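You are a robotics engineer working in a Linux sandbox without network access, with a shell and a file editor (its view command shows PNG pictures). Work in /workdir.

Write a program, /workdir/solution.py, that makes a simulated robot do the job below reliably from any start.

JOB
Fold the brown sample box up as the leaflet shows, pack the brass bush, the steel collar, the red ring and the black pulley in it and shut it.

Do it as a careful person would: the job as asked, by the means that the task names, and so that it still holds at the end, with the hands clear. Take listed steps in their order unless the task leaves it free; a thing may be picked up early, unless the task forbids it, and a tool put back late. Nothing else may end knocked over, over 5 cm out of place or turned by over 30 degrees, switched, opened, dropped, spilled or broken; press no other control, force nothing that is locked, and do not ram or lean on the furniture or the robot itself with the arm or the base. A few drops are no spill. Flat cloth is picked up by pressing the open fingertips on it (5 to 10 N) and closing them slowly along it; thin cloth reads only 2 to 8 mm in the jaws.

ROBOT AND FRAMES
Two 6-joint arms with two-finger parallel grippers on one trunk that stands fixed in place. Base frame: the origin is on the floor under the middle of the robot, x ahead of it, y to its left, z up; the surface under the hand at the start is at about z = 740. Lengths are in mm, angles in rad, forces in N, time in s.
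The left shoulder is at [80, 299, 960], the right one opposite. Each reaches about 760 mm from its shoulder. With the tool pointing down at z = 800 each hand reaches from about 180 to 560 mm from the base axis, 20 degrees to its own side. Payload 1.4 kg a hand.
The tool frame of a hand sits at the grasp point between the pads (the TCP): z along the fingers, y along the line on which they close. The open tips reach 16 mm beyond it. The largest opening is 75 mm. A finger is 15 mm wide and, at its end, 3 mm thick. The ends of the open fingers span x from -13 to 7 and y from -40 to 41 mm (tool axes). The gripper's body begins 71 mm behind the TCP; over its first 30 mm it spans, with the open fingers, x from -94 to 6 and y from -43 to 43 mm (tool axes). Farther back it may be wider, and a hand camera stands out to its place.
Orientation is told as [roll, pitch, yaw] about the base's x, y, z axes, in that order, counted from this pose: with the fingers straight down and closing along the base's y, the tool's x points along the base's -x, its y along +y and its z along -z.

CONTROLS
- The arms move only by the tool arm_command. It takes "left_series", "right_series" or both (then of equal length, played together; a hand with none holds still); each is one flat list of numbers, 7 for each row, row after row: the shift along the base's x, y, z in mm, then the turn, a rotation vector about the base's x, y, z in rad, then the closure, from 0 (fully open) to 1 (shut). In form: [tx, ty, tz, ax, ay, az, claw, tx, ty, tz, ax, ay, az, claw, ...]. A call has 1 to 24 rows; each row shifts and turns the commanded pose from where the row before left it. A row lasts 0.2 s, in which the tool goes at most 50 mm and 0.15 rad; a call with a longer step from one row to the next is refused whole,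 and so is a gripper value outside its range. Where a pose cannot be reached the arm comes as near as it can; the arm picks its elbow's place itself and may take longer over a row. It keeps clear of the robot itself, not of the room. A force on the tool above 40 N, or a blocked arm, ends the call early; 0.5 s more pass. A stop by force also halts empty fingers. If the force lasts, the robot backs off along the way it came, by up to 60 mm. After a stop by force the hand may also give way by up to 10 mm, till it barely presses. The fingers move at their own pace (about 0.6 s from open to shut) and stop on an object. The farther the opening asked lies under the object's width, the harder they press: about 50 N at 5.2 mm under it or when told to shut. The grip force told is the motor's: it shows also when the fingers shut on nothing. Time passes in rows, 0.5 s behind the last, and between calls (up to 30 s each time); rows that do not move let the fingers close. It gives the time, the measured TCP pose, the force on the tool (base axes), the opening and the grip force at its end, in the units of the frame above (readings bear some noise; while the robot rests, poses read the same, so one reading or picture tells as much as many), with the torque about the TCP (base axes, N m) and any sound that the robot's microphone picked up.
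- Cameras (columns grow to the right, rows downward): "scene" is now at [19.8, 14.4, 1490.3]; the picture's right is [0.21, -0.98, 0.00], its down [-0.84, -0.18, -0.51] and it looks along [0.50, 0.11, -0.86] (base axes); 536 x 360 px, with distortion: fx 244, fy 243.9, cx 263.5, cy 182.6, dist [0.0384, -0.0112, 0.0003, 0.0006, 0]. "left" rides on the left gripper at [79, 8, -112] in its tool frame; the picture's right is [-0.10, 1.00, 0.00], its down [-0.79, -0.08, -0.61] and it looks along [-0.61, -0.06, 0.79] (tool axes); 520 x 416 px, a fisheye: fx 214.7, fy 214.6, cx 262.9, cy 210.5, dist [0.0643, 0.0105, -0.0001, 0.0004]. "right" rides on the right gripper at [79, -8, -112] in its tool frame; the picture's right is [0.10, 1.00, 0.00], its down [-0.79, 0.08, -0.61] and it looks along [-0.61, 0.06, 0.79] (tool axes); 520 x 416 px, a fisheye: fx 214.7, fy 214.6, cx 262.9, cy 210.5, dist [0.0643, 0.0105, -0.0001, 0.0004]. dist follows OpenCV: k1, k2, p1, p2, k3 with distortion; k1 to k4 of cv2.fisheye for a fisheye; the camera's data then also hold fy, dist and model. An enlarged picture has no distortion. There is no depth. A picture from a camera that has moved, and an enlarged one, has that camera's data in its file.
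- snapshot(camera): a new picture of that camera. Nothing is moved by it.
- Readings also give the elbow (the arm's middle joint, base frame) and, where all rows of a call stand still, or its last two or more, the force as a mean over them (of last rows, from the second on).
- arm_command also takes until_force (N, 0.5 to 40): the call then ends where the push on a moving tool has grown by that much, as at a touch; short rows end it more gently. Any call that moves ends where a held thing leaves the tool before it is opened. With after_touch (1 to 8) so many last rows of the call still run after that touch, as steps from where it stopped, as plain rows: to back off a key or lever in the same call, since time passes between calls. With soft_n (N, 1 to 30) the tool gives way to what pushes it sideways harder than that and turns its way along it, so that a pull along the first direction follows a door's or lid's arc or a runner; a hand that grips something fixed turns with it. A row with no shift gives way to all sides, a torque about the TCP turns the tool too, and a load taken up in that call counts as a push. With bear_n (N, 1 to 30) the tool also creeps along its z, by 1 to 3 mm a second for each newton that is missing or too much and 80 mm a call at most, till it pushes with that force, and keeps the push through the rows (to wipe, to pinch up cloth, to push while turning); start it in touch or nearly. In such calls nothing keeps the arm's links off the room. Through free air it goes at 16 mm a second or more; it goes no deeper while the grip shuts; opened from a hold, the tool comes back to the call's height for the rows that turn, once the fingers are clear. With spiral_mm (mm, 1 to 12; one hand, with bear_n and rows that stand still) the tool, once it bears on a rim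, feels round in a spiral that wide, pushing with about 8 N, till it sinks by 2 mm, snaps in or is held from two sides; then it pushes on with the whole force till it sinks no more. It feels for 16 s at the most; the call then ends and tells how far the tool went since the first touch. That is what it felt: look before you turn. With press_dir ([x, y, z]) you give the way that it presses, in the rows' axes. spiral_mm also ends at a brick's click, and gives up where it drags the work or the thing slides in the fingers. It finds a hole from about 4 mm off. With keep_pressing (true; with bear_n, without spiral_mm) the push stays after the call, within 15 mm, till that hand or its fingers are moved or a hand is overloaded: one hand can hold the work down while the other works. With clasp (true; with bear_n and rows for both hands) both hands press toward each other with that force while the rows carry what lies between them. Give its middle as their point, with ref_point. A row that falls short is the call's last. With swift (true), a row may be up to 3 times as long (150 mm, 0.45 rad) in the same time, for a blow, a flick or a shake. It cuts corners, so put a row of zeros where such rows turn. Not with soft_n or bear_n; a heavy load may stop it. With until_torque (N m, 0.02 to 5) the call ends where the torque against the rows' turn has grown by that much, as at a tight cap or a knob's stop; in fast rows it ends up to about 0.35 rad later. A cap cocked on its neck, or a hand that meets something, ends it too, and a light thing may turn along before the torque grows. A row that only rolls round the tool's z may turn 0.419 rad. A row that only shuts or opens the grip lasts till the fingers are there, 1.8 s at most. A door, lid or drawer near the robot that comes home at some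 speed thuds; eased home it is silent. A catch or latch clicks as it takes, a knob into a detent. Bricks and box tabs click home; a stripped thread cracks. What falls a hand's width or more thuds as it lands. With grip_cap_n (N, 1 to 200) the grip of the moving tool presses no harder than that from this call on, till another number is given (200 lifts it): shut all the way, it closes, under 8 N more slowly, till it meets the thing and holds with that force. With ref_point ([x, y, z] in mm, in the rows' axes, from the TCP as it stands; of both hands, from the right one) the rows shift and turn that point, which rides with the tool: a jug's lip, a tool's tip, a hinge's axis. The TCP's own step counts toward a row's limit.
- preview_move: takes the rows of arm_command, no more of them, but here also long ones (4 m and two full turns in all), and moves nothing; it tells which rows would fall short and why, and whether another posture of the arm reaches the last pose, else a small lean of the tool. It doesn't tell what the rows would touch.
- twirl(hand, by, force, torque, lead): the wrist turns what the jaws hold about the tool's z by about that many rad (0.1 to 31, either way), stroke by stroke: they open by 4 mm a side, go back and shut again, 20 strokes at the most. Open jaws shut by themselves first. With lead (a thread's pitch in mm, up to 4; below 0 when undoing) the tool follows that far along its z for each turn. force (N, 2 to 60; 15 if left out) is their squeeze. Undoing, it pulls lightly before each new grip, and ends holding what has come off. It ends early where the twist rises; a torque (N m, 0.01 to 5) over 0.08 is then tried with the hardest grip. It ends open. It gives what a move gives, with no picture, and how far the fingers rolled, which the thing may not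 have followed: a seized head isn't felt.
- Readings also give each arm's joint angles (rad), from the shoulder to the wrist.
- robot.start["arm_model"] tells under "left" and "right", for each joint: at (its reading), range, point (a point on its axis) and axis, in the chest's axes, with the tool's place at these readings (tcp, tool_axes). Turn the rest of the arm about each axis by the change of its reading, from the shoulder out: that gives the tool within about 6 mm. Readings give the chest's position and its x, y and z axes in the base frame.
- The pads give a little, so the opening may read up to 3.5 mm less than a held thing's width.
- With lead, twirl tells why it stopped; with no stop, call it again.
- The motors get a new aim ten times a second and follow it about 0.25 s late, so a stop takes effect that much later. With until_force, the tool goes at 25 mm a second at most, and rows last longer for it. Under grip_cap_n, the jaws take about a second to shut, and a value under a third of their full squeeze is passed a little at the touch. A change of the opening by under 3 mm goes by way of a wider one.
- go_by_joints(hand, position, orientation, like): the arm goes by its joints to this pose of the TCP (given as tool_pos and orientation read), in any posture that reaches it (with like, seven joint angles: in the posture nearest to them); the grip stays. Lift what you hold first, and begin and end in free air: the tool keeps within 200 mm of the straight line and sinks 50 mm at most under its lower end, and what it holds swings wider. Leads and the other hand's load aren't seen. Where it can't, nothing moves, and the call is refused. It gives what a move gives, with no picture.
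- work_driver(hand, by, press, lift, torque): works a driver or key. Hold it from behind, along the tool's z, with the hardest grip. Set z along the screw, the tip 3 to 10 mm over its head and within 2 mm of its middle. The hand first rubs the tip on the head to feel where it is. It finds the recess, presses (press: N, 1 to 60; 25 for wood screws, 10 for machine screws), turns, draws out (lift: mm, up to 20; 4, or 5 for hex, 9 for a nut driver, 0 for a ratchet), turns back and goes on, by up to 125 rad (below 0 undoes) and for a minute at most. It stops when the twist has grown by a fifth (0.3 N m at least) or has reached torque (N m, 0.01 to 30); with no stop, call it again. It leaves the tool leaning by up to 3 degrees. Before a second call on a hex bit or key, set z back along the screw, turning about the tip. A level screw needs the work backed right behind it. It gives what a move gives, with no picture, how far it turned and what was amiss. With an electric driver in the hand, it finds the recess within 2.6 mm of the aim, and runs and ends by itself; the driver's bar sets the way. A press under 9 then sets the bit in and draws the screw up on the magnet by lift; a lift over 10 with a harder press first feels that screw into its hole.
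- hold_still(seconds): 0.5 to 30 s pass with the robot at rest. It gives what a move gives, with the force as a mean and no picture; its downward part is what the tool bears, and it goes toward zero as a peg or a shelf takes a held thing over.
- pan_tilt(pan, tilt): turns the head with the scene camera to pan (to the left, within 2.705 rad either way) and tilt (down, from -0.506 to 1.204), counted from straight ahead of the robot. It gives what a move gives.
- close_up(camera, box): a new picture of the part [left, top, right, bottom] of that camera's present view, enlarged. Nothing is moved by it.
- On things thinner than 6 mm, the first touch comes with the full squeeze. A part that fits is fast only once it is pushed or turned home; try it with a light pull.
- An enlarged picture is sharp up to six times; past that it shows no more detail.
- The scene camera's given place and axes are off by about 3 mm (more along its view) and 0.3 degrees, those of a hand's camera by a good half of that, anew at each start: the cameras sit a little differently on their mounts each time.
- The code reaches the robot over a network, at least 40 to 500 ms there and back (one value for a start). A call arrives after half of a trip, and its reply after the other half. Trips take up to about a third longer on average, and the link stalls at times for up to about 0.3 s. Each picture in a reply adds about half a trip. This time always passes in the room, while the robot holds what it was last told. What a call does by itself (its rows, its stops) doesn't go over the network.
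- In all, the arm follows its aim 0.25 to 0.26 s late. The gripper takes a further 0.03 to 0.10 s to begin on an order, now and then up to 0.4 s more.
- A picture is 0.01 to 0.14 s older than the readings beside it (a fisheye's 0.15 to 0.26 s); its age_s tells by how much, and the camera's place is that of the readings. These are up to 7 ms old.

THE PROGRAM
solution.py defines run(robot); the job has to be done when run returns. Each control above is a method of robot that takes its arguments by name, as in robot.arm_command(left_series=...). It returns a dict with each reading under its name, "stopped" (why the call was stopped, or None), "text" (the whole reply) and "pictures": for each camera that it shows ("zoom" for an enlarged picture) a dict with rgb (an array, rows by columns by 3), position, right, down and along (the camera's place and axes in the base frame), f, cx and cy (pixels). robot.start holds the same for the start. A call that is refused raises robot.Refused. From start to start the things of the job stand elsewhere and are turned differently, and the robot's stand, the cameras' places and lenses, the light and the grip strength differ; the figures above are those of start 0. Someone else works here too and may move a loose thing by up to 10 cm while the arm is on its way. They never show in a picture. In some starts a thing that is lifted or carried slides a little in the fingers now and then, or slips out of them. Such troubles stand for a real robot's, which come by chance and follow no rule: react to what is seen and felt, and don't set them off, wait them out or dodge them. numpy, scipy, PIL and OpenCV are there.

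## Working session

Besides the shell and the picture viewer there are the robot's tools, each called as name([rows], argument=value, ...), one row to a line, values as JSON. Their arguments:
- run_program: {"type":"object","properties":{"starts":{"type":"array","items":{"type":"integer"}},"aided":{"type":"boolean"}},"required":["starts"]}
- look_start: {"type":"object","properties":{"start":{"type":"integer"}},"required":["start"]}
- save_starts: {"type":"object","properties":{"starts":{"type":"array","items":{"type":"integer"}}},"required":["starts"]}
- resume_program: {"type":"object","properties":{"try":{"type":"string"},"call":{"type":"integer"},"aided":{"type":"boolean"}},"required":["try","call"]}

Start 0 reads:
t: 0.0
left_tool_pos: [302.7, 293.0, 951.3]
left_orientation: [0.003, -0.018, 0.002]
left_force: [-0.8, 0.8, -0.2]
left_moment: [0.0, 0.02, 0.03]
left_grip_width: 75.0
left_grip_force: 0.0
left_joint angles: [0.026, 0.047, 0.0, 1.888, 1.189, 1.576, 0.028]
left_elbow: [92.0, 299.2, 1224.0]
right_tool_pos: [268.8, -50.5, 950.5]
right_orientation: [-0.002, -0.004, 0.002]
right_force: [0.1, 0.3, -0.3]
right_moment: [-0.01, 0.0, 0.01]
right_grip_width: 75.0
right_grip_force: 0.0
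right_joint angles: [0.78, 0.321, 0.0, 1.567, 1.251, 1.574, 0.778]
right_elbow: [132.8, -227.0, 1210.0]
chest position: [-0.2, -0.0, 959.9]
chest axes: [[1.0, 0.0, 0.0], [0.0, 1.0, 0.0], [0.0, 0.0, 1.0]]
head pan, tilt: [0.216, 1.035]
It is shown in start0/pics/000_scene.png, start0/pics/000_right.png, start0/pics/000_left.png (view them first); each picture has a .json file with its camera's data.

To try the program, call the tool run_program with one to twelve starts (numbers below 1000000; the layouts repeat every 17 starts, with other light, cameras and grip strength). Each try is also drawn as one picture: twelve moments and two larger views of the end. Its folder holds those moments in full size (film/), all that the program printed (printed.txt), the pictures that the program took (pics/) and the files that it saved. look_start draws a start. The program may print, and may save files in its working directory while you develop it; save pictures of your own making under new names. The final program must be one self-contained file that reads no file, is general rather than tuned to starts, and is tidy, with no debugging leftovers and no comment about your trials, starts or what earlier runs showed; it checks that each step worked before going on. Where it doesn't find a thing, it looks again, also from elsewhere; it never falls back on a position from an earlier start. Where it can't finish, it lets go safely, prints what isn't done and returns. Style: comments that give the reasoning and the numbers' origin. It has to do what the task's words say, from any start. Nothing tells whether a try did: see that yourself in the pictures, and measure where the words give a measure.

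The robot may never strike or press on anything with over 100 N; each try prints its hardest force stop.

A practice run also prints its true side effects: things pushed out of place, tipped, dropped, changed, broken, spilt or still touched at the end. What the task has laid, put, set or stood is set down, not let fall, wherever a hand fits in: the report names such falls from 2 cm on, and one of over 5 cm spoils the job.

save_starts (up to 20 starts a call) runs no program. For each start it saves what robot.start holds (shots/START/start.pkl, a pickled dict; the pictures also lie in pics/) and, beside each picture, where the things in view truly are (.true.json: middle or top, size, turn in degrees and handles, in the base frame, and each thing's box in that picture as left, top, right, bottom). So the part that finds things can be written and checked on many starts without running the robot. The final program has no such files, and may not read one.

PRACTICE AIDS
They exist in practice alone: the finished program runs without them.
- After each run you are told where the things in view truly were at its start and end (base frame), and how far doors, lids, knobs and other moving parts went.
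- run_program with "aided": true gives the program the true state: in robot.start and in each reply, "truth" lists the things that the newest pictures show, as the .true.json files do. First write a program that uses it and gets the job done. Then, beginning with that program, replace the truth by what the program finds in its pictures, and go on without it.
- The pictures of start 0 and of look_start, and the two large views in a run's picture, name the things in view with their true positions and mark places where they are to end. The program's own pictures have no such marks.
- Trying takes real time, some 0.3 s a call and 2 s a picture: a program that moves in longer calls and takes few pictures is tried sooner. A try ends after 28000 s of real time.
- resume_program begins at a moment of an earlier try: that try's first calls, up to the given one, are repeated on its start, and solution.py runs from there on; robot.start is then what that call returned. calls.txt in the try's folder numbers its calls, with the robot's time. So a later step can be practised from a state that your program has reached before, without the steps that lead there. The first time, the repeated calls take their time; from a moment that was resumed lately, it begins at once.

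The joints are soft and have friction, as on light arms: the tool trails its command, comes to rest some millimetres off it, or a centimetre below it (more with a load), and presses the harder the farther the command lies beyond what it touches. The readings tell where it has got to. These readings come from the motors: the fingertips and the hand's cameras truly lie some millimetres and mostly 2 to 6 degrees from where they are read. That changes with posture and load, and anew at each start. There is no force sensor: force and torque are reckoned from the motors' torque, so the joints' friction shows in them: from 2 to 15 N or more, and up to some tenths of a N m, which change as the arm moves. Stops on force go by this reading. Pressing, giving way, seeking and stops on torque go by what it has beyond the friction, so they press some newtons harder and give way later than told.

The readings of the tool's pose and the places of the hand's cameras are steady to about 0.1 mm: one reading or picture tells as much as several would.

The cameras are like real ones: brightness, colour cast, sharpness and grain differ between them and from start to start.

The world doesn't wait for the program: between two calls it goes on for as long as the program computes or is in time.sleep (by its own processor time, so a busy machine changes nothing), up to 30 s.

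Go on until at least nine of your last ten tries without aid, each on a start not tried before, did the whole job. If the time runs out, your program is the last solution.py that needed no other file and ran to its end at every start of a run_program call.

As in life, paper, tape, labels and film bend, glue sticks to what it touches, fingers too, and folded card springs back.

```bash
cd /workdir; ls -laR . | head -50; cat start0/pics/*.json; nproc; free -g; python3 -V; pip list 2>/dev/null
```

```text
.:
total 16
drwxr-xr-x  4 agent agent 4096 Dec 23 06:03 .
drwxr-xr-x 22 root  root  4096 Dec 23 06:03 ..
drwxr-xr-x  2 agent agent 4096 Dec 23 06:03 pics
drwxr-xr-x  3 agent agent 4096 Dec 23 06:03 start0

./pics:
total 8
drwxr-xr-x 2 agent agent 4096 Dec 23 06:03 .
drwxr-xr-x 4 agent agent 4096 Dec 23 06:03 ..

./start0:
total 12
drwxr-xr-x 3 agent agent 4096 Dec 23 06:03 .
drwxr-xr-x 4 agent agent 4096 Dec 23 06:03 ..
drwxr-xr-x 2 agent agent 4096 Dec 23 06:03 pics

./start0/pics:
total 828
drwxr-xr-x 2 agent agent   4096 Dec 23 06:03 .
drwxr-xr-x 3 agent agent   4096 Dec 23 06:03 ..
-rw-r--r-- 1 agent agent    273 Jan  1  1970 000_left.json
-rw-r--r-- 1 agent agent 290022 Jan  1  1970 000_left.png
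-rw-r--r-- 1 agent agent    271 Jan  1  1970 000_right.json
-rw-r--r-- 1 agent agent 275100 Jan  1  1970 000_right.png
-rw-r--r-- 1 agent agent    272 Jan  1  1970 000_scene.json
-rw-r--r-- 1 agent agent 254723 Jan  1  1970 000_scene.png
{"position": [221.4, 300.2, 1062.9], "right": [0.0951, 0.9954, 0.0052], "down": [0.7762, -0.0774, 0.6258], "along": [0.6233, -0.0555, -0.7799], "f": 214.7, "cx": 262.9, "cy": 210.5, "fy": 214.6, "dist": [0.0643, 0.0105, -0.0001, 0.0004], "model": "fisheye", "age_s": 0.244}{"position": [189.5, -58.1, 1061.7], "right": [-0.101, 0.9949, -0.0025], "down": [0.784, 0.0812, 0.6154], "along": [0.6124, 0.0602, -0.7883], "f": 214.7, "cx": 262.9, "cy": 210.5, "fy": 214.6, "dist": [0.0643, 0.0105, -0.0001, 0.0004], "model": "fisheye", "age_s": 0.167}{"position": [19.8, 14.4, 1490.3], "right": [0.2145, -0.9767, 0.0], "down": [-0.8398, -0.1844, -0.5105], "along": [0.4987, 0.1095, -0.8599], "f": 244.0, "cx": 263.5, "cy": 182.6, "fy": 243.9, "dist": [0.0384, -0.0112, 0.0003, 0.0006, 0], "model": "radial", "age_s": 0.025}2
               total        used        free      shared  buff/cache   available
Mem:               3           0           3           0           0           3
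Swap:              0           0           0
Python 3.13.15
```

View /workdir/start0/pics/000_scene.png

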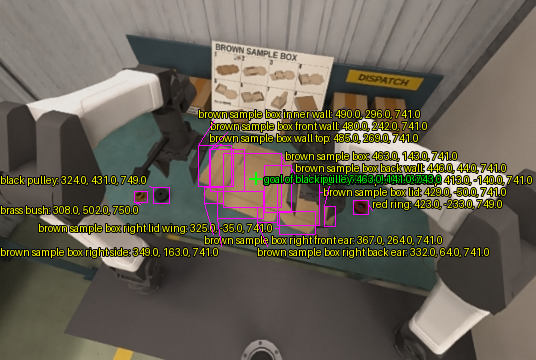

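View /workdir/start0/pics/000_right.png

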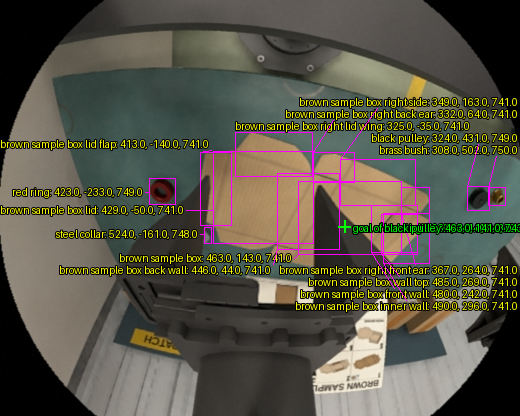

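View /workdir/start0/pics/000_left.png

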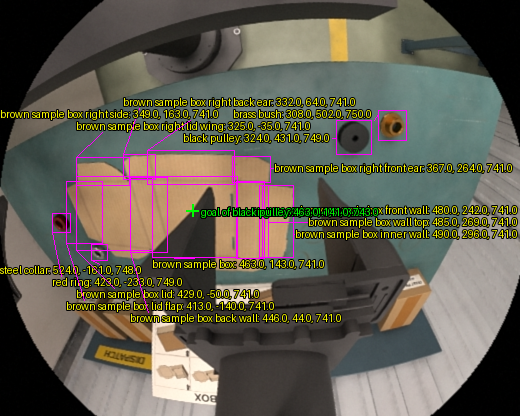

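save_starts(starts=[0,1,2,3,4,5,6,7,8,9,10,11,12,13,14,15,16])

```text
shots/0: start.pkl, pics/000_scene.true.json, pics/000_right.true.json, pics/000_left.true.json
shots/1: start.pkl, pics/000_scene.true.json, pics/000_right.true.json, pics/000_left.true.json
shots/2: start.pkl, pics/000_scene.true.json, pics/000_right.true.json, pics/000_left.true.json
shots/3: start.pkl, pics/000_scene.true.json, pics/000_right.true.json, pics/000_left.true.json
shots/4: start.pkl, pics/000_scene.true.json, pics/000_right.true.json, pics/000_left.true.json
shots/5: start.pkl, pics/000_scene.true.json, pics/000_right.true.json, pics/000_left.true.json
shots/6: start.pkl, pics/000_scene.true.json, pics/000_right.true.json, pics/000_left.true.json
shots/7: start.pkl, pics/000_scene.true.json, pics/000_right.true.json, pics/000_left.true.json
shots/8: start.pkl, pics/000_scene.true.json, pics/000_right.true.json, pics/000_left.true.json
shots/9: start.pkl, pics/000_scene.true.json, pics/000_right.true.json, pics/000_left.true.json
shots/10: start.pkl, pics/000_scene.true.json, pics/000_right.true.json, pics/000_left.true.json
shots/11: start.pkl, pics/000_scene.true.json, pics/000_right.true.json, pics/000_left.true.json
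shots/12: start.pkl, pics/000_scene.true.json, pics/000_right.true.json, pics/000_left.true.json
shots/13: start.pkl, pics/000_scene.true.json, pics/000_right.true.json, pics/000_left.true.json
shots/14: start.pkl, pics/000_scene.true.json, pics/000_right.true.json, pics/000_left.true.json
shots/15: start.pkl, pics/000_scene.true.json, pics/000_right.true.json, pics/000_left.true.json
shots/16: start.pkl, pics/000_scene.true.json, pics/000_right.true.json, pics/000_left.true.json
```

```bash
cd /workdir; ls -R shots | head -40; python3 -c "import numpy, scipy, cv2, PIL; print(numpy.__version__, scipy.__version__, cv2.__version__, PIL.__version__)"; python3 -c "import matplotlib" ; python3 -c "import mujoco"; which gcc g++
```

```text
shots:
0
1
10
11
12
13
14
15
16
2
3
4
5
6
7
8
9

shots/0:
pics
start.pkl

shots/0/pics:
000_left.json
000_left.png
000_left.true.json
000_right.json
000_right.png
000_right.true.json
000_scene.json
000_scene.png
000_scene.true.json

shots/1:
pics
start.pkl

shots/1/pics:
000_left.json
2.3.5 1.16.1 4.12.0 12.3.0Traceback (most recent call last):
  File "<string>", line 1, in <module>
    import matplotlib
ModuleNotFoundError: No module named 'matplotlib'
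which: no gcc in (/usr/local/sbin:/usr/local/bin:/usr/sbin:/usr/bin:/sbin:/bin)
which: no g++ in (/usr/local/sbin:/usr/local/bin:/usr/sbin:/usr/bin:/sbin:/bin)
```

```bash
cd /workdir; python3 -c "
import pickle, json, pprint
s=pickle.load(open('shots/0/start.pkl','rb'))
for k,v in s.items():
    if k=='pictures':
        for c,p in v.items():
            print(c,{a:(b if a!='rgb' else b.shape) for a,b in p.items()})
    else: print(k, v)
"; cat shots/0/pics/000_scene.true.json; echo; cat shots/0/pics/000_left.true.json
```

```text
stopped None
text t: 0.0
left_tool_pos: [302.7, 293.0, 951.3]
left_orientation: [0.003, -0.018, 0.002]
left_force: [-0.8, 0.8, -0.2]
left_moment: [0.0, 0.02, 0.03]
left_grip_width: 75.0
left_grip_force: 0.0
left_joint angles: [0.026, 0.047, 0.0, 1.888, 1.189, 1.576, 0.028]
left_elbow: [92.0, 299.2, 1224.0]
right_tool_pos: [268.8, -50.5, 950.5]
right_orientation: [-0.002, -0.004, 0.002]
right_force: [0.1, 0.3, -0.3]
right_moment: [-0.01, 0.0, 0.01]
right_grip_width: 75.0
right_grip_force: 0.0
right_joint angles: [0.78, 0.321, 0.0, 1.567, 1.251, 1.574, 0.778]
right_elbow: [132.8, -227.0, 1210.0]
chest position: [-0.2, -0.0, 959.9]
chest axes: [[1.0, 0.0, 0.0], [0.0, 1.0, 0.0], [0.0, 0.0, 1.0]]
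head pan, tilt: [0.216, 1.035]
t 0.0
left_tool_pos [302.7, 293.0, 951.3]
left_orientation [0.003, -0.018, 0.002]
left_force [-0.8, 0.8, -0.2]
left_moment [0.0, 0.02, 0.03]
left_grip_width 75.0
left_grip_force 0.0
left_joint angles [0.026, 0.047, 0.0, 1.888, 1.189, 1.576, 0.028]
left_elbow [92.0, 299.2, 1224.0]
right_tool_pos [268.8, -50.5, 950.5]
right_orientation [-0.002, -0.004, 0.002]
right_force [0.1, 0.3, -0.3]
right_moment [-0.01, 0.0, 0.01]
right_grip_width 75.0
right_grip_force 0.0
right_joint angles [0.78, 0.321, 0.0, 1.567, 1.251, 1.574, 0.778]
right_elbow [132.8, -227.0, 1210.0]
chest position [-0.2, -0.0, 959.9]
chest axes [[1.0, 0.0, 0.0], [0.0, 1.0, 0.0], [0.0, 0.0, 1.0]]
head pan, tilt [0.216, 1.035]
scene {'position': array([  19.8,   14.4, 1490.3]), 'right': array([ 0.2145, -0.9767,  0.    ]), 'down': array([-0.8398, -0.1844, -0.5105]), 'along': array([ 0.4987,  0.1095, -0.8599]), 'f': 244.0, 'cx': 263.5, 'cy': 182.6, 'fy': 243.9, 'dist': array([ 0.0384, -0.0112,  0.0003,  0.0006,  0.    ]), 'model': 'radial', 'age_s': 0.025, 'rgb': (360, 536, 3)}
right {'position': array([ 189.5,  -58.1, 1061.7]), 'right': array([-0.101 ,  0.9949, -0.0025]), 'down': array([0.784 , 0.0812, 0.6154]), 'along': array([ 0.6124,  0.0602, -0.7883]), 'f': 214.7, 'cx': 262.9, 'cy': 210.5, 'fy': 214.6, 'dist': array([ 0.0643,  0.0105, -0.0001,  0.0004]), 'model': 'fisheye', 'age_s': 0.167, 'rgb': (416, 520, 3)}
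left {'position': array([ 221.4,  300.2, 1062.9]), 'right': array([0.0951, 0.9954, 0.0052]), 'down': array([ 0.7762, -0.0774,  0.6258]), 'along': array([ 0.6233, -0.0555, -0.7799]), 'f': 214.7, 'cx': 262.9, 'cy': 210.5, 'fy': 214.6, 'dist': array([ 0.0643,  0.0105, -0.0001,  0.0004]), 'model': 'fisheye', 'age_s': 0.244, 'rgb': (416, 520, 3)}
arm_model {'left': {'at': [0.02635, 0.0466, 0.0, 1.88914, 1.18892, 1.57516, 0.0274], 'range': [[-2.58309, 3.01942], [-1.53589, 2.05949], [0.0, 0.0], [0.03491, 3.05433], [-1.53589, 1.53589], [0.03491, 3.10669], [-2.05949, 2.05949]], 'point': [[60.0, 300.0, -40.9], [80.0, 299.4, 0.0], [80.0, 299.4, 0.0], [92.3, 299.1, 263.7], [342.5, 292.5, 232.3], [383.2, 291.5, 159.0], [344.3, 292.7, 123.0]], 'axis': [[0.0, 0.0, -1.0], [0.0263, 0.9997, 0.0], [0.0, 0.0, 0.0], [0.0263, 0.9997, 0.0], [0.0263, 0.9997, 0.0], [0.9995, -0.0263, 0.0169], [-0.017, -0.0039, 0.9998]], 'slides': [False, False, False, False, False, False, False], 'tcp': [302.6, 293.1, -8.7], 'tool_axes': [[-0.9999, -0.0011, -0.017], [-0.0012, 1.0, 0.0039], [0.017, 0.0039, -0.9998]]}, 'right': {'at': [0.78069, 0.32184, 0.0, 1.56696, 1.25158, 1.57411, 0.77842], 'range': [[-2.58309, 3.01942], [-1.53589, 2.05949], [0.0, 0.0], [0.03491, 3.05433], [-1.53589, 1.53589], [0.03491, 3.10669], [-2.05949, 2.05949]], 'point': [[60.0, -300.0, -40.9], [74.2, -285.9, 0.0], [74.2, -285.9, 0.0], [133.5, -227.1, 250.5], [312.1, -50.1, 230.9], [340.3, -22.3, 156.9], [312.3, -50.1, 121.6]], 'axis': [[0.0, 0.0, 1.0], [-0.7038, 0.7104, 0.0], [0.0, 0.0, 0.0], [-0.7038, 0.7104, 0.0], [-0.7038, 0.7104, 0.0], [-0.7104, -0.7038, -0.0013], [0.0033, -0.0015, -1.0]], 'slides': [False, False, False, False, False, False, False], 'tcp': [268.8, -50.4, -9.6], 'tool_axes': [[-1.0, -0.0024, -0.0033], [-0.0024, 1.0, -0.0015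], [0.0033, -0.0015, -1.0]]}}
{"time_s": 0.0, "things": [{"name": "brown sample box", "centre": [463.0, 143.0, 741.0], "size": [183.0, 153.0, 3.0], "yaw": 170.0, "tilt": 0, "foot_top_z": [740.0, 743.0], "box": [223, 153, 281, 207]}, {"name": "brass bush", "centre": [308.0, 502.0, 750.0], "size": [42.0, 42.0, 20.0], "yaw": 49.0, "tilt": 0, "foot_top_z": [740.0, 760.0], "box": [134, 191, 147, 202]}, {"name": "brown sample box inside", "top": [463.0, 141.0, 743.0], "size": [156.0, 116.0], "yaw": 170.0}, {"name": "steel collar", "centre": [524.0, -161.0, 748.0], "size": [40.0, 40.0, 17.0], "yaw": 71.0, "tilt": 0, "foot_top_z": [740.0, 757.0]}, {"name": "red ring", "centre": [423.0, -233.0, 749.0], "size": [46.0, 46.0, 18.0], "yaw": 56.0, "tilt": 0, "foot_top_z": [740.0, 758.0], "box": [353, 200, 368, 214]}, {"name": "black pulley", "centre": [324.0, 431.0, 749.0], "size": [48.0, 48.0, 18.0], "yaw": 2.0, "tilt": 0, "foot_top_z": [740.0, 758.0], "box": [153, 187, 169, 203]}, {"name": "brown sample box right lid wing", "centre": [325.0, -35.0, 741.0], "handles": [[310.0, -44.0, 741.0]], "moves": "turns", "axis": [0.17, 0.98, 0.0], "pivot": [343.0, -35.0, 741.0], "now": 0.0, "shut_open": [90.0, 0.0], "box": [279, 211, 315, 234]}, {"name": "brown sample box right front ear", "centre": [367.0, 264.0, 741.0], "handles": [[375.0, 286.0, 741.0]], "moves": "turns", "axis": [0.98, -0.17, 0.0], "pivot": [361.0, 235.0, 741.0], "now": -0.0, "shut_open": [90.0, 0.0], "box": [204, 187, 223, 203]}, {"name": "brown sample box right back ear", "centre": [332.0, 64.0, 741.0], "handles": [[333.0, 43.0, 741.0]], "moves": "turns", "axis": [-0.98, 0.17, 0.0], "pivot": [336.0, 91.0, 741.0], "now": 0.0, "shut_open": [90.0, 0.0], "box": [257, 207, 277, 222]}, {"name": "brown sample box right side", "centre":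 [349.0, 163.0, 741.0], "moves": "turns", "axis": [0.17, 0.98, 0.0], "pivot": [373.0, 159.0, 741.0], "now": 0.0, "shut_open": [90.0, 0.0], "box": [217, 191, 263, 218]}, {"name": "brown sample box lid", "centre": [429.0, -50.0, 741.0], "moves": "turns", "axis": [-0.98, 0.17, 0.0], "pivot": [442.0, 20.0, 741.0], "now": 0.0, "shut_open": [90.0, 0.0], "box": [277, 183, 319, 225]}, {"name": "brown sample box lid flap", "centre": [413.0, -140.0, 741.0], "handles": [[411.0, -152.0, 741.0]], "moves": "turns", "axis": [-0.98, 0.17, 0.0], "pivot": [417.0, -121.0, 741.0], "now": 0.0, "shut_open": [90.0, 0.0], "box": [324, 206, 335, 226]}, {"name": "brown sample box wall top", "centre": [485.0, 269.0, 741.0], "moves": "turns", "axis": [0.98, -0.17, 0.0], "pivot": [485.0, 266.0, 741.0], "now": -0.0, "shut_open": [90.0, 0.0], "box": [209, 149, 233, 186]}, {"name": "brown sample box front wall", "centre": [480.0, 242.0, 741.0], "moves": "turns", "axis": [0.98, -0.17, 0.0], "pivot": [476.0, 218.0, 741.0], "now": -0.0, "shut_open": [90.0, 0.0], "box": [210, 149, 244, 191]}, {"name": "brown sample box inner wall", "centre": [490.0, 296.0, 741.0], "handles": [[493.0, 311.0, 741.0]], "moves": "turns", "axis": [0.98, -0.17, 0.0], "pivot": [486.0, 272.0, 741.0], "now": 0.0, "shut_open": [90.0, 0.0], "box": [198, 145, 231, 186]}, {"name": "brown sample box back wall", "centre": [446.0, 44.0, 741.0], "moves": "turns", "axis": [-0.98, 0.17, 0.0], "pivot": [450.0, 68.0, 741.0], "now": -0.0, "shut_open": [90.0, 0.0], "box": [264, 165, 291, 212]}]}
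{"time_s": 0.0, "things": [{"name": "brown sample box", "centre": [463.0, 143.0, 741.0], "size": [183.0, 153.0, 3.0], "yaw": 170.0, "tilt": 0, "foot_top_z": [740.0, 743.0], "box": [152, 176, 237, 257]}, {"name": "brass bush", "centre": [308.0, 502.0, 750.0], "size": [42.0, 42.0, 20.0], "yaw": 49.0, "tilt": 0, "foot_top_z": [740.0, 760.0], "box": [378, 110, 406, 140]}, {"name": "brown sample box inside", "top": [463.0, 141.0, 743.0], "size": [156.0, 116.0], "yaw": 170.0}, {"name": "steel collar", "centre": [524.0, -161.0, 748.0], "size": [40.0, 40.0, 17.0], "yaw": 71.0, "tilt": 0, "foot_top_z": [740.0, 757.0], "box": [91, 244, 107, 260]}, {"name": "red ring", "centre": [423.0, -233.0, 749.0], "size": [46.0, 46.0, 18.0], "yaw": 56.0, "tilt": 0, "foot_top_z": [740.0, 758.0], "box": [52, 213, 70, 232]}, {"name": "black pulley", "centre": [324.0, 431.0, 749.0], "size": [48.0, 48.0, 18.0], "yaw": 2.0, "tilt": 0, "foot_top_z": [740.0, 758.0], "box": [336, 120, 371, 154]}, {"name": "brown sample box right lid wing", "centre": [325.0, -35.0, 741.0], "handles": [[310.0, -44.0, 741.0]], "moves": "turns", "axis": [0.17, 0.98, 0.0], "pivot": [343.0, -35.0, 741.0], "now": 0.0, "shut_open": [90.0, 0.0], "box": [76, 157, 129, 185]}, {"name": "brown sample box right front ear", "centre": [367.0, 264.0, 741.0], "handles": [[375.0, 286.0, 741.0]], "moves": "turns", "axis": [0.98, -0.17, 0.0], "pivot": [361.0, 235.0, 741.0], "now": -0.0, "shut_open": [90.0, 0.0], "box": [232, 156, 270, 182]}, {"name": "brown sample box right back ear", "centre": [332.0, 64.0, 741.0], "handles": [[333.0, 43.0, 741.0]], "moves": "turns", "axis": [-0.98, 0.17, 0.0], "pivot": [336.0, 91.0, 741.0], "now": 0.0, "shut_open": [90.0, 0.0], "box": [123, 154, 155, 179]}, {"name": "brown sample box right side", "centre":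 [349.0, 163.0, 741.0], "moves": "turns", "axis": [0.17, 0.98, 0.0], "pivot": [373.0, 159.0, 741.0], "now": 0.0, "shut_open": [90.0, 0.0], "box": [147, 150, 234, 184]}, {"name": "brown sample box lid", "centre": [429.0, -50.0, 741.0], "moves": "turns", "axis": [-0.98, 0.17, 0.0], "pivot": [442.0, 20.0, 741.0], "now": 0.0, "shut_open": [90.0, 0.0], "box": [76, 176, 152, 250]}, {"name": "brown sample box lid flap", "centre": [413.0, -140.0, 741.0], "handles": [[411.0, -152.0, 741.0]], "moves": "turns", "axis": [-0.98, 0.17, 0.0], "pivot": [417.0, -121.0, 741.0], "now": 0.0, "shut_open": [90.0, 0.0], "box": [66, 181, 102, 243]}, {"name": "brown sample box wall top", "centre": [485.0, 269.0, 741.0], "moves": "turns", "axis": [0.98, -0.17, 0.0], "pivot": [485.0, 266.0, 741.0], "now": -0.0, "shut_open": [90.0, 0.0], "box": [259, 185, 268, 257]}, {"name": "brown sample box front wall", "centre": [480.0, 242.0, 741.0], "moves": "turns", "axis": [0.98, -0.17, 0.0], "pivot": [476.0, 218.0, 741.0], "now": -0.0, "shut_open": [90.0, 0.0], "box": [236, 181, 264, 258]}, {"name": "brown sample box inner wall", "centre": [490.0, 296.0, 741.0], "handles": [[493.0, 311.0, 741.0]], "moves": "turns", "axis": [0.98, -0.17, 0.0], "pivot": [486.0, 272.0, 741.0], "now": 0.0, "shut_open": [90.0, 0.0], "box": [262, 185, 293, 257]}, {"name": "brown sample box back wall", "centre": [446.0, 44.0, 741.0], "moves": "turns", "axis": [-0.98, 0.17, 0.0], "pivot": [450.0, 68.0, 741.0], "now": -0.0, "shut_open": [90.0, 0.0], "box": [130, 177, 167, 252]}]}
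```

```bash
cd /workdir; mkdir -p v; python3 -c "
from PIL import Image
W=Image.new('RGB',(536*3,360*6))
for i in range(17):
    W.paste(Image.open(f'shots/{i}/pics/000_scene.png'),((i%3)*536,(i//3)*360))
W.crop((0,0,1608,1080)).save('v/a.png');W.crop((0,1080,1608,2160)).save('v/b.png')
"
```

```text
(no output)
```

View /workdir/v/a.png

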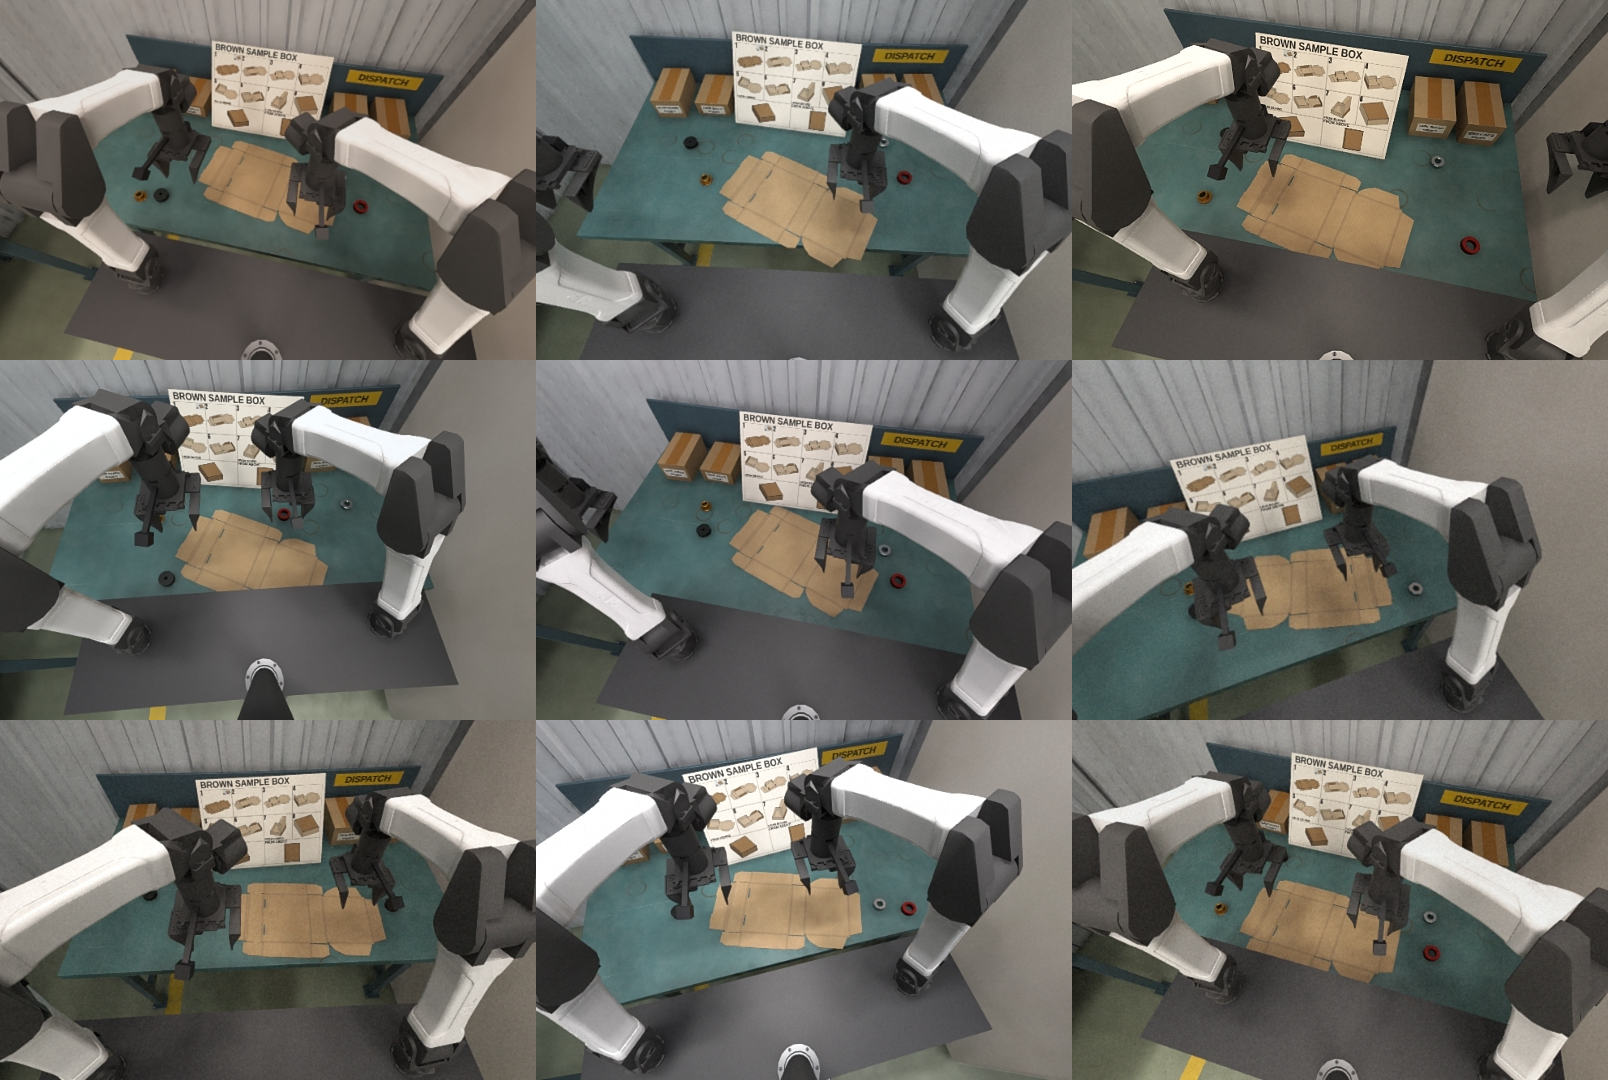

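View /workdir/v/b.png

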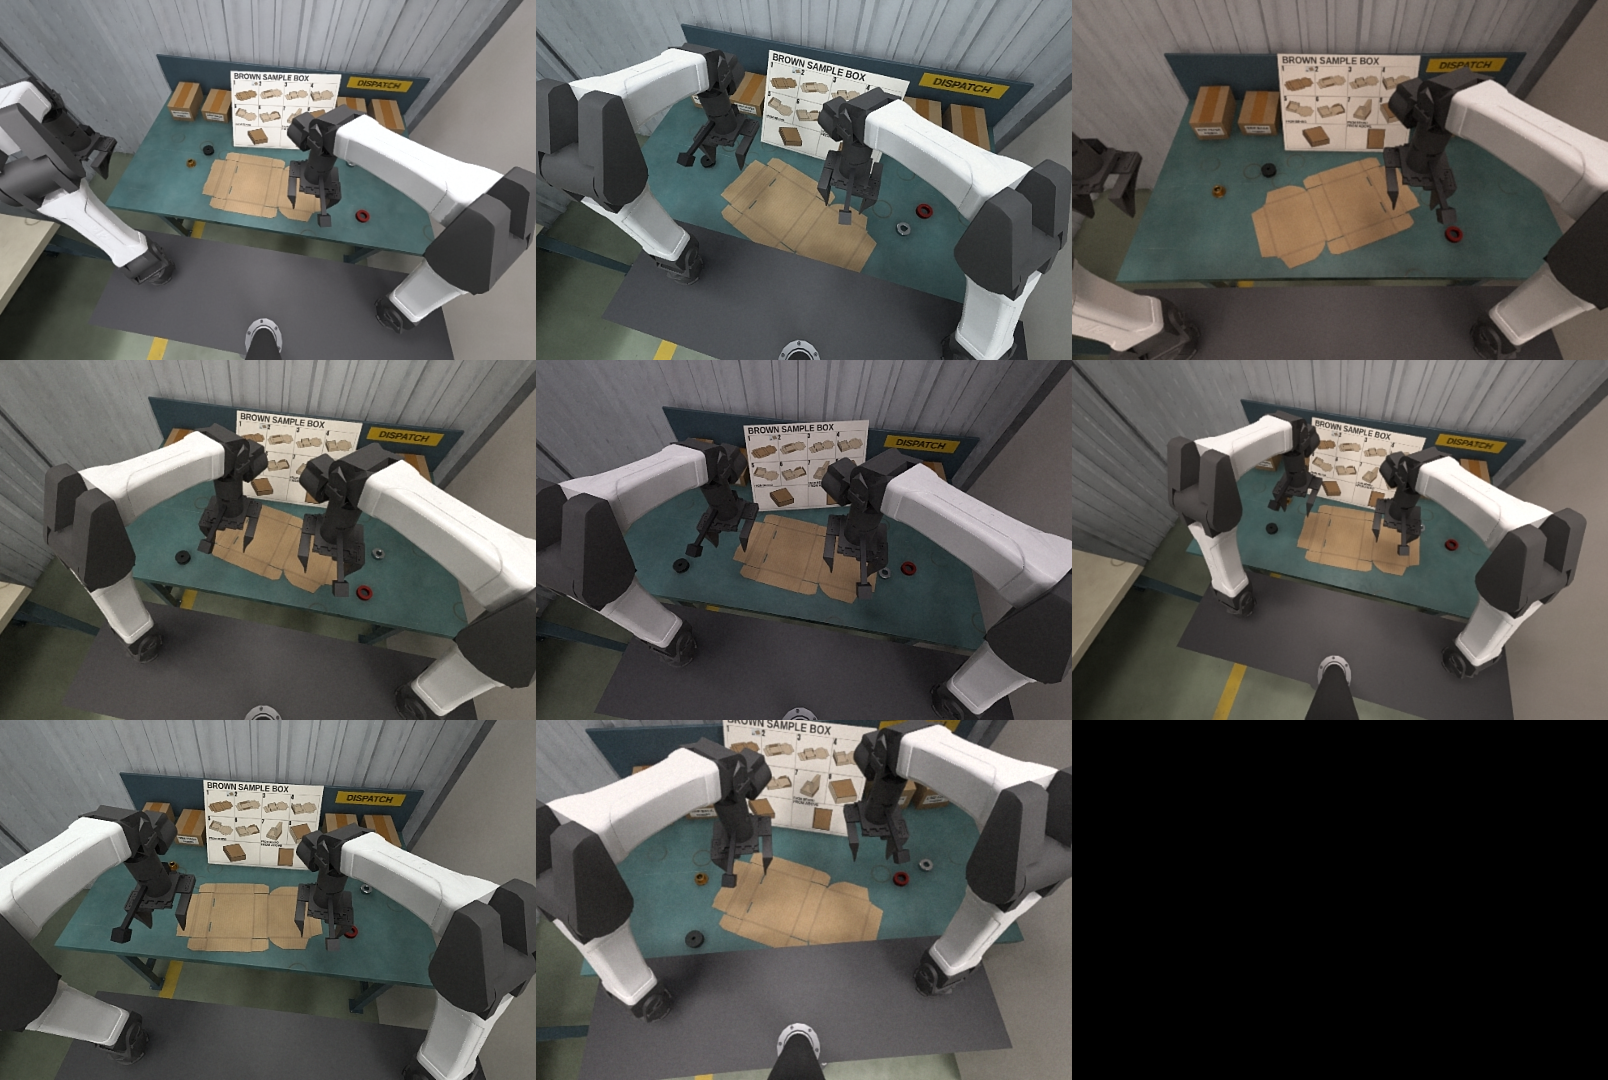

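```bash
cd /workdir; python3 -c "
import json,pickle
for i in range(17):
    T={}
    for c in ('scene','left','right'):
        for t in json.load(open(f'shots/{i}/pics/000_{c}.true.json'))['things']: T[t['name']]=t
    s=pickle.load(open(f'shots/{i}/start.pkl','rb'))
    b=T['brown sample box']
    print(i,b['centre'],b['size'],b['yaw'],T['brown sample box inside']['size'],[ (n[:3],T[n]['centre'],T[n]['size'][1:]) for n in ('brass bush','steel collar','red ring','black pulley') if n in T])
    print('    ',s['chest position'],s['left_tool_pos'],s['right_tool_pos'],s['pictures']['scene']['position'],s['pictures']['scene']['f'],s['pictures']['left']['f'], s['head pan, tilt'])
"
cat > solution.py <<'E'
import numpy as np
def run(robot):
    s=robot.start
    def mv(l,r):
        n=10
        dl=(np.array(l)-s['left_tool_pos'])/n; dr=(np.array(r)-s['right_tool_pos'])/n
        return robot.arm_command(left_series=(list(dl)+[0,0,0,0])*n,right_series=(list(dr)+[0,0,0,0])*n)
    r=mv([250,550,1000],[250,-450,1000])
    print(r['text'], r.keys(), r['pictures'].keys())
    r=robot.snapshot(camera='scene')
    r=robot.close_up(camera='scene',box=[200,30,345,145])
    r=robot.close_up(camera='scene',box=[208,45,275,95])
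    r=robot.close_up(camera='scene',box=[268,50,335,100])
    r=robot.close_up(camera='scene',box=[208,78,275,128])
    r=robot.close_up(camera='scene',box=[262,85,329,135])
    r=robot.close_up(camera='scene',box=[190,130,350,245])
    print(r['text'],{k:v for k,v in r['pictures']['zoom'].items() if k!='rgb'})
E
```

```text
0 [463.0, 143.0, 741.0] [183.0, 153.0, 3.0] 170.0 [156.0, 116.0] [('bra', [308.0, 502.0, 750.0], [42.0, 20.0]), ('ste', [524.0, -161.0, 748.0], [40.0, 17.0]), ('red', [423.0, -233.0, 749.0], [46.0, 18.0]), ('bla', [324.0, 431.0, 749.0], [48.0, 18.0])]
     [-0.2, -0.0, 959.9] [302.7, 293.0, 951.3] [268.8, -50.5, 950.5] [  19.8   14.4 1490.3] 244.0 214.7 [0.216, 1.035]
1 [422.0, 85.0, 741.0] [183.0, 153.0, 3.0] 154.0 [156.0, 116.0] [('bra', [466.0, 335.0, 750.0], [42.0, 20.0]), ('ste', [650.0, -270.0, 748.0], [40.0, 17.0]), ('red', [504.0, -323.0, 749.0], [46.0, 18.0]), ('bla', [615.0, 423.0, 749.0], [48.0, 18.0])]
     [-0.0, 0.0, 959.9] [242.2, 487.1, 998.3] [316.5, -103.5, 950.8] [  21.5    3.  1490.5] 261.0 214.7 [0.045, 1.031]
2 [332.0, 170.0, 741.0] [183.0, 153.0, 3.0] 169.0 [156.0, 116.0] [('bra', [294.0, 462.0, 750.0], [42.0, 20.0]), ('ste', [545.0, -202.0, 748.0], [40.0, 17.0]), ('red', [296.0, -292.0, 749.0], [46.0, 18.0]), ('bla', [521.0, 478.0, 749.0], [48.0, 18.0])]
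     [0.0, -0.1, 960.0] [305.4, 251.8, 951.2] [386.6, -428.2, 944.9] [  17.7   12.7 1487.9] 278.0 214.7 [0.197, 1.073]
3 [319.0, 78.0, 741.0] [183.0, 153.0, 3.0] 155.0 [156.0, 116.0] [('bra', [469.0, 348.0, 750.0], [42.0, 20.0]), ('ste', [480.0, -337.0, 748.0], [40.0, 17.0]), ('red', [454.0, -105.0, 749.0], [46.0, 18.0]), ('bla', [241.0, 292.0, 749.0], [48.0, 18.0])]
     [0.1, -0.2, 960.1] [282.5, 177.5, 1006.1] [323.9, -78.7, 950.3] [  13.8   -3.9 1483.4] 233.9 214.7 [-0.065, 1.145]
4 [420.0, 141.0, 741.0] [183.0, 153.0, 3.0] 160.0 [156.0, 116.0] [('bra', [537.0, 473.0, 750.0], [42.0, 20.0]), ('ste', [467.0, -186.0, 748.0], [40.0, 17.0]), ('red', [365.0, -230.0, 749.0], [46.0, 18.0]), ('bla', [430.0, 438.0, 749.0], [48.0, 18.0])]
     [-0.2, 0.0, 959.8] [252.4, 593.2, 953.0] [271.1, -34.5, 951.6] [  19.9   12.6 1490. ] 249.5 214.7 [0.188, 1.04]
5 [451.0, -155.0, 741.0] [183.0, 153.0, 3.0] -14.0 [156.0, 116.0] [('bra', [575.0, 259.0, 750.0], [42.0, 20.0]), ('ste', [345.0, -394.0, 748.0], [40.0, 17.0]), ('red', [648.0, -283.0, 749.0], [46.0, 18.0]), ('bla', [490.0, 239.0, 749.0], [48.0, 18.0])]
     [0.0, -0.1, 960.0] [318.9, 91.5, 952.6] [343.2, -195.5, 951.7] [  26.2  -24.3 1500.9] 272.6 214.7 [-0.326, 0.888]
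6 [472.0, -99.0, 741.0] [183.0, 153.0, 3.0] 176.0 [156.0, 116.0] [('bra', [430.0, 256.0, 750.0], [42.0, 20.0]), ('ste', [669.0, -344.0, 748.0], [40.0, 17.0]), ('red', [498.0, -455.0, 749.0], [46.0, 18.0]), ('bla', [582.0, 360.0, 749.0], [48.0, 18.0])]
     [0.1, 0.0, 960.0] [255.7, 95.4, 1015.4] [381.2, -255.0, 950.4] [  25.    -3.2 1494.4] 266.1 214.7 [-0.045, 0.976]
7 [399.0, -6.0, 741.0] [183.0, 153.0, 3.0] 162.0 [156.0, 116.0] [('bra', [635.0, 208.0, 750.0], [42.0, 20.0]), ('ste', [315.0, -366.0, 748.0], [40.0, 17.0]), ('red', [278.0, -453.0, 749.0], [46.0, 18.0]), ('bla', [450.0, 275.0, 749.0], [48.0, 18.0])]
     [-0.0, 0.1, 960.0] [313.8, 112.7, 988.7] [298.7, -150.0, 976.1] [  15.6  -16.  1486.7] 249.5 214.7 [-0.253, 1.093]
8 [317.0, 218.0, 741.0] [183.0, 153.0, 3.0] 179.0 [156.0, 116.0] [('bra', [292.0, 491.0, 750.0], [42.0, 20.0]), ('ste', [443.0, -172.0, 748.0], [40.0, 17.0]), ('red', [325.0, -188.0, 749.0], [46.0, 18.0]), ('bla', [549.0, 380.0, 749.0], [48.0, 18.0])]
     [-0.0, -0.1, 960.0] [287.2, 307.8, 950.9] [271.4, -4.5, 949.7] [  17.4   18.2 1488.8] 252.5 214.7 [0.279, 1.059]
9 [445.0, 135.0, 741.0] [183.0, 153.0, 3.0] 178.0 [156.0, 116.0] [('bra', [498.0, 405.0, 750.0], [42.0, 20.0]), ('ste', [605.0, -277.0, 748.0], [40.0, 17.0]), ('red', [363.0, -305.0, 749.0], [46.0, 18.0]), ('bla', [575.0, 349.0, 749.0], [48.0, 18.0])]
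     [0.1, 0.3, 959.9] [286.5, 569.3, 950.7] [263.6, -68.7, 974.1] [  19.9   10.3 1489.6] 209.3 214.7 [0.154, 1.047]
10 [325.0, 171.0, 741.0] [183.0, 153.0, 3.0] 160.0 [156.0, 116.0] [('bra', [602.0, 380.0, 750.0], [42.0, 20.0]), ('ste', [348.0, -210.0, 748.0], [40.0, 17.0]), ('red', [425.0, -268.0, 749.0], [46.0, 18.0]), ('bla', [412.0, 460.0, 749.0], [48.0, 18.0])]
     [0.0, -0.0, 960.0] [314.0, 294.5, 952.9] [274.6, -1.6, 951.3] [  17.6   18.1 1489. ] 254.7 214.7 [0.278, 1.054]
11 [439.0, -64.0, 741.0] [183.0, 153.0, 3.0] 21.0 [156.0, 116.0] [('bra', [475.0, 361.0, 750.0], [42.0, 20.0]), ('ste', [533.0, -351.0, 748.0], [40.0, 17.0]), ('red', [325.0, -337.0, 749.0], [46.0, 18.0]), ('bla', [552.0, 215.0, 749.0], [48.0, 18.0])]
     [0.1, 0.0, 959.9] [275.4, 442.7, 1003.0] [293.1, -159.2, 991.7] [ 2.3700e+01 -6.0000e-01  1.4928e+03] 277.4 214.7 [-0.007, 0.998]
12 [492.0, 115.0, 741.0] [183.0, 153.0, 3.0] 167.0 [156.0, 116.0] [('ste', [492.0, -300.0, 748.0], [40.0, 17.0]), ('red', [340.0, -250.0, 749.0], [46.0, 18.0]), ('bla', [354.0, 354.0, 749.0], [48.0, 18.0])]
     [-0.1, 0.0, 960.1] [301.3, 143.3, 981.3] [261.8, -75.6, 1011.1] [  20.9   12.7 1490.8] 246.2 214.7 [0.188, 1.026]
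13 [436.0, 118.0, 741.0] [183.0, 153.0, 3.0] 173.0 [156.0, 116.0] [('bra', [571.0, 396.0, 750.0], [42.0, 20.0]), ('ste', [401.0, -210.0, 748.0], [40.0, 17.0]), ('red', [431.0, -289.0, 749.0], [46.0, 18.0]), ('bla', [316.0, 464.0, 749.0], [48.0, 18.0])]
     [0.1, -0.1, 960.0] [310.7, 244.1, 950.8] [266.3, -63.2, 1000.8] [  21.7   11.4 1491.6] 243.1 214.7 [0.168, 1.018]
14 [423.0, 72.0, 741.0] [183.0, 153.0, 3.0] -178.0 [156.0, 116.0] [('bra', [537.0, 364.0, 750.0], [42.0, 20.0]), ('ste', [529.0, -229.0, 748.0], [40.0, 17.0]), ('red', [476.0, -354.0, 749.0], [46.0, 18.0]), ('bla', [382.0, 372.0, 749.0], [48.0, 18.0])]
     [-0.1, 0.0, 960.1] [363.9, 218.9, 950.5] [324.8, -81.0, 950.4] [  15.    14.2 1485.7] 204.4 214.7 [0.23, 1.107]
15 [485.0, 173.0, 741.0] [183.0, 153.0, 3.0] -175.0 [156.0, 116.0] [('bra', [681.0, 447.0, 750.0], [42.0, 20.0]), ('ste', [643.0, -302.0, 748.0], [40.0, 17.0]), ('red', [458.0, -229.0, 749.0], [46.0, 18.0]), ('bla', [592.0, 480.0, 749.0], [48.0, 18.0])]
     [0.0, -0.1, 960.0] [291.9, 266.2, 988.3] [323.1, -86.4, 950.8] [  25.8    7.9 1495.8] 251.7 214.7 [0.108, 0.956]
16 [337.0, 34.0, 741.0] [183.0, 153.0, 3.0] 156.0 [156.0, 116.0] [('bra', [426.0, 267.0, 750.0], [42.0, 20.0]), ('ste', [414.0, -435.0, 748.0], [40.0, 17.0]), ('red', [373.0, -348.0, 749.0], [46.0, 18.0]), ('bla', [232.0, 271.0, 749.0], [48.0, 18.0])]
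     [-0.1, -0.0, 960.1] [323.5, 88.1, 950.5] [341.1, -198.1, 950.7] [  12.    -4.3 1481.9] 267.6 214.7 [-0.075, 1.169]
```

run_program(starts=[0], aided=true)

```text
start 0: the program ran to its end; ended at 5 s after 8 calls; force stops 1, the hardest at 40 N; side effects: none; picture: runs/002_start0/film.png
truly, at the start (base frame, mm): brown sample box middle [463.0, 143.0, 741.0], turned 170.0 degrees; brass bush middle [308.0, 502.0, 750.0], turned 49.0 degrees; brown sample box inside top [463.0, 141.0, 743.0], turned 170.0 degrees; steel collar middle [524.0, -161.0, 748.0], turned 71.0 degrees; red ring middle [423.0, -233.0, 749.0], turned 56.0 degrees; black pulley middle [324.0, 431.0, 749.0], turned 2.0 degrees; brown sample box right lid wing middle [325.0, -35.0, 741.0], turned to 0.0 degrees (shut 90.0, open 0.0); brown sample box right front ear middle [367.0, 264.0, 741.0], turned to -0.0 degrees (shut 90.0, open 0.0); brown sample box right back ear middle [332.0, 64.0, 741.0], turned to 0.0 degrees (shut 90.0, open 0.0); brown sample box right side middle [349.0, 163.0, 741.0], turned to 0.0 degrees (shut 90.0, open 0.0); brown sample box lid middle [429.0, -50.0, 741.0], turned to 0.0 degrees (shut 90.0, open 0.0); brown sample box lid flap middle [413.0, -140.0, 741.0], turned to 0.0 degrees (shut 90.0, open 0.0); brown sample box wall top middle [485.0, 269.0, 741.0], turned to -0.0 degrees (shut 90.0, open 0.0); brown sample box front wall middle [480.0, 242.0, 741.0], turned to -0.0 degrees (shut 90.0, open 0.0); brown sample box inner wall middle [490.0, 296.0, 741.0], turned to 0.0 degrees (shut 90.0, open 0.0); brown sample box back wall middle [446.0, 44.0, 741.0], turned to -0.0 degrees (shut 90.0, open 0.0)
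truly, at the end (base frame, mm): brown sample box middle [463.0, 143.0, 741.0], turned 170.0 degrees; brass bush middle [308.0, 502.0, 750.0], turned 49.0 degrees; brown sample box inside top [463.0, 141.0, 743.0], turned 170.0 degrees; steel collar middle [524.0, -161.0, 748.0], turned 71.0 degrees; red ring middle [423.0, -233.0, 749.0], turned 56.0 degrees; black pulley middle [324.0, 431.0, 749.0], turned 2.0 degrees; brown sample box right front ear middle [367.0, 264.0, 741.0], turned to -0.0 degrees (shut 90.0, open 0.0); brown sample box inner wall middle [490.0, 296.0, 741.0], turned to 0.0 degrees (shut 90.0, open 0.0); brown sample box lid flap middle [413.0, -140.0, 741.0], turned to 0.0 degrees (shut 90.0, open 0.0); brown sample box wall top middle [485.0, 269.0, 741.0], turned to -0.0 degrees (shut 90.0, open 0.0); brown sample box front wall middle [480.0, 242.0, 741.0], turned to -0.0 degrees (shut 90.0, open 0.0)
truly, parts that move: brown sample box right lid wing turns from 90 (shut) to 0 (open) degrees: 0 at the start, 0 to 0 on the way, 0 at the end; brown sample box right front ear turns from 90 (shut) to 0 (open) degrees: -0 at the start, -0 to -0 on the way, -0 at the end; brown sample box right back ear turns from 90 (shut) to 0 (open) degrees: 0 at the start, 0 to 0 on the way, 0 at the end; brown sample box right side turns from 90 (shut) to 0 (open) degrees: 0 at the start, 0 to 0 on the way, 0 at the end; brown sample box lid turns from 90 (shut) to 0 (open) degrees: 0 at the start, 0 to 0 on the way, 0 at the end; brown sample box lid flap turns from 90 (shut) to 0 (open) degrees: 0 at the start, 0 to 0 on the way, 0 at the end; brown sample box wall top turns from 90 (shut) to 0 (open) degrees: -0 at the start, -0 to -0 on the way, -0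 at the end; brown sample box front wall turns from 90 (shut) to 0 (open) degrees: -0 at the start, -0 to -0 on the way, -0 at the end
t: 2.9
left_tool_pos: [252.4, 541.8, 997.2]
left_orientation: [0.01, -0.014, 0.0]
left_force: [1.0, 0.9, -0.7]
left_moment: [-0.04, 0.01, -0.04]
left_grip_width: 75.0
left_grip_force: 0.0
left_joint angles: [-0.798, 0.239, 0.0, 1.485, 1.4, 1.569, -0.798]
left_elbow: [118.2, 358.9, 1216.1]
right_tool_pos: [249.8, -436.4, 998.2]
right_orientation: [-0.012, 0.002, 0.01]
right_force: [0.1, -0.2, 0.4]
right_moment: [0.01, 0.02, -0.02]
right_grip_width: 75.0
right_grip_force: 0.1
right_joint angles: [-0.52, -0.009, 0.0, 1.763, 1.384, 1.581, -0.531]
right_elbow: [74.7, -308.9, 1223.9]
left joints allow a turn about the tool's z of: [1.222, -2.967]
right joints allow a turn about the tool's z of: [2.793, -1.571]
the right forearm leant on something, up to 14 N
chest position: [-0.2, -0.0, 959.9]
chest axes: [[1.0, 0.0, 0.0], [0.0, 1.0, 0.0], [0.0, 0.0, 1.0]]
head pan, tilt: [0.216, 1.035]
stops so far: 1, the hardest at 40 N
stopped in row 10 (right hand): the force on the tool passed its limit at 40 N (the readings are from after the stop); the commanded pose is now the measured one dict_keys(['stopped', 'text', 't', 'left_tool_pos', 'left_orientation', 'left_force', 'left_moment', 'left_grip_width', 'left_grip_force', 'left_joint angles', 'left_elbow', 'right_tool_pos', 'right_orientation', 'right_force', 'right_moment', 'right_grip_width', 'right_grip_force', 'right_joint angles', 'right_elbow', "left joints allow a turn about the tool's z of", "right joints allow a turn about the tool's z of", 'the right forearm leant on something, up to 14 N', 'chest position', 'chest axes', 'head pan, tilt', 'stops so far', 'stopped in row 10 (right hand)',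 'truth', 'pictures']) dict_keys([])
3.11 times; it has an f, cx and cy of its own {'position': array([  19.8,   14.4, 1490.3]), 'right': array([ 0.2145, -0.9767,  0.    ]), 'down': array([-0.8398, -0.1844, -0.5105]), 'along': array([ 0.4987,  0.1095, -0.8599]), 'f': 759.4, 'cx': 248.0, 'cy': 163.4, 'age_s': 0.027}
```

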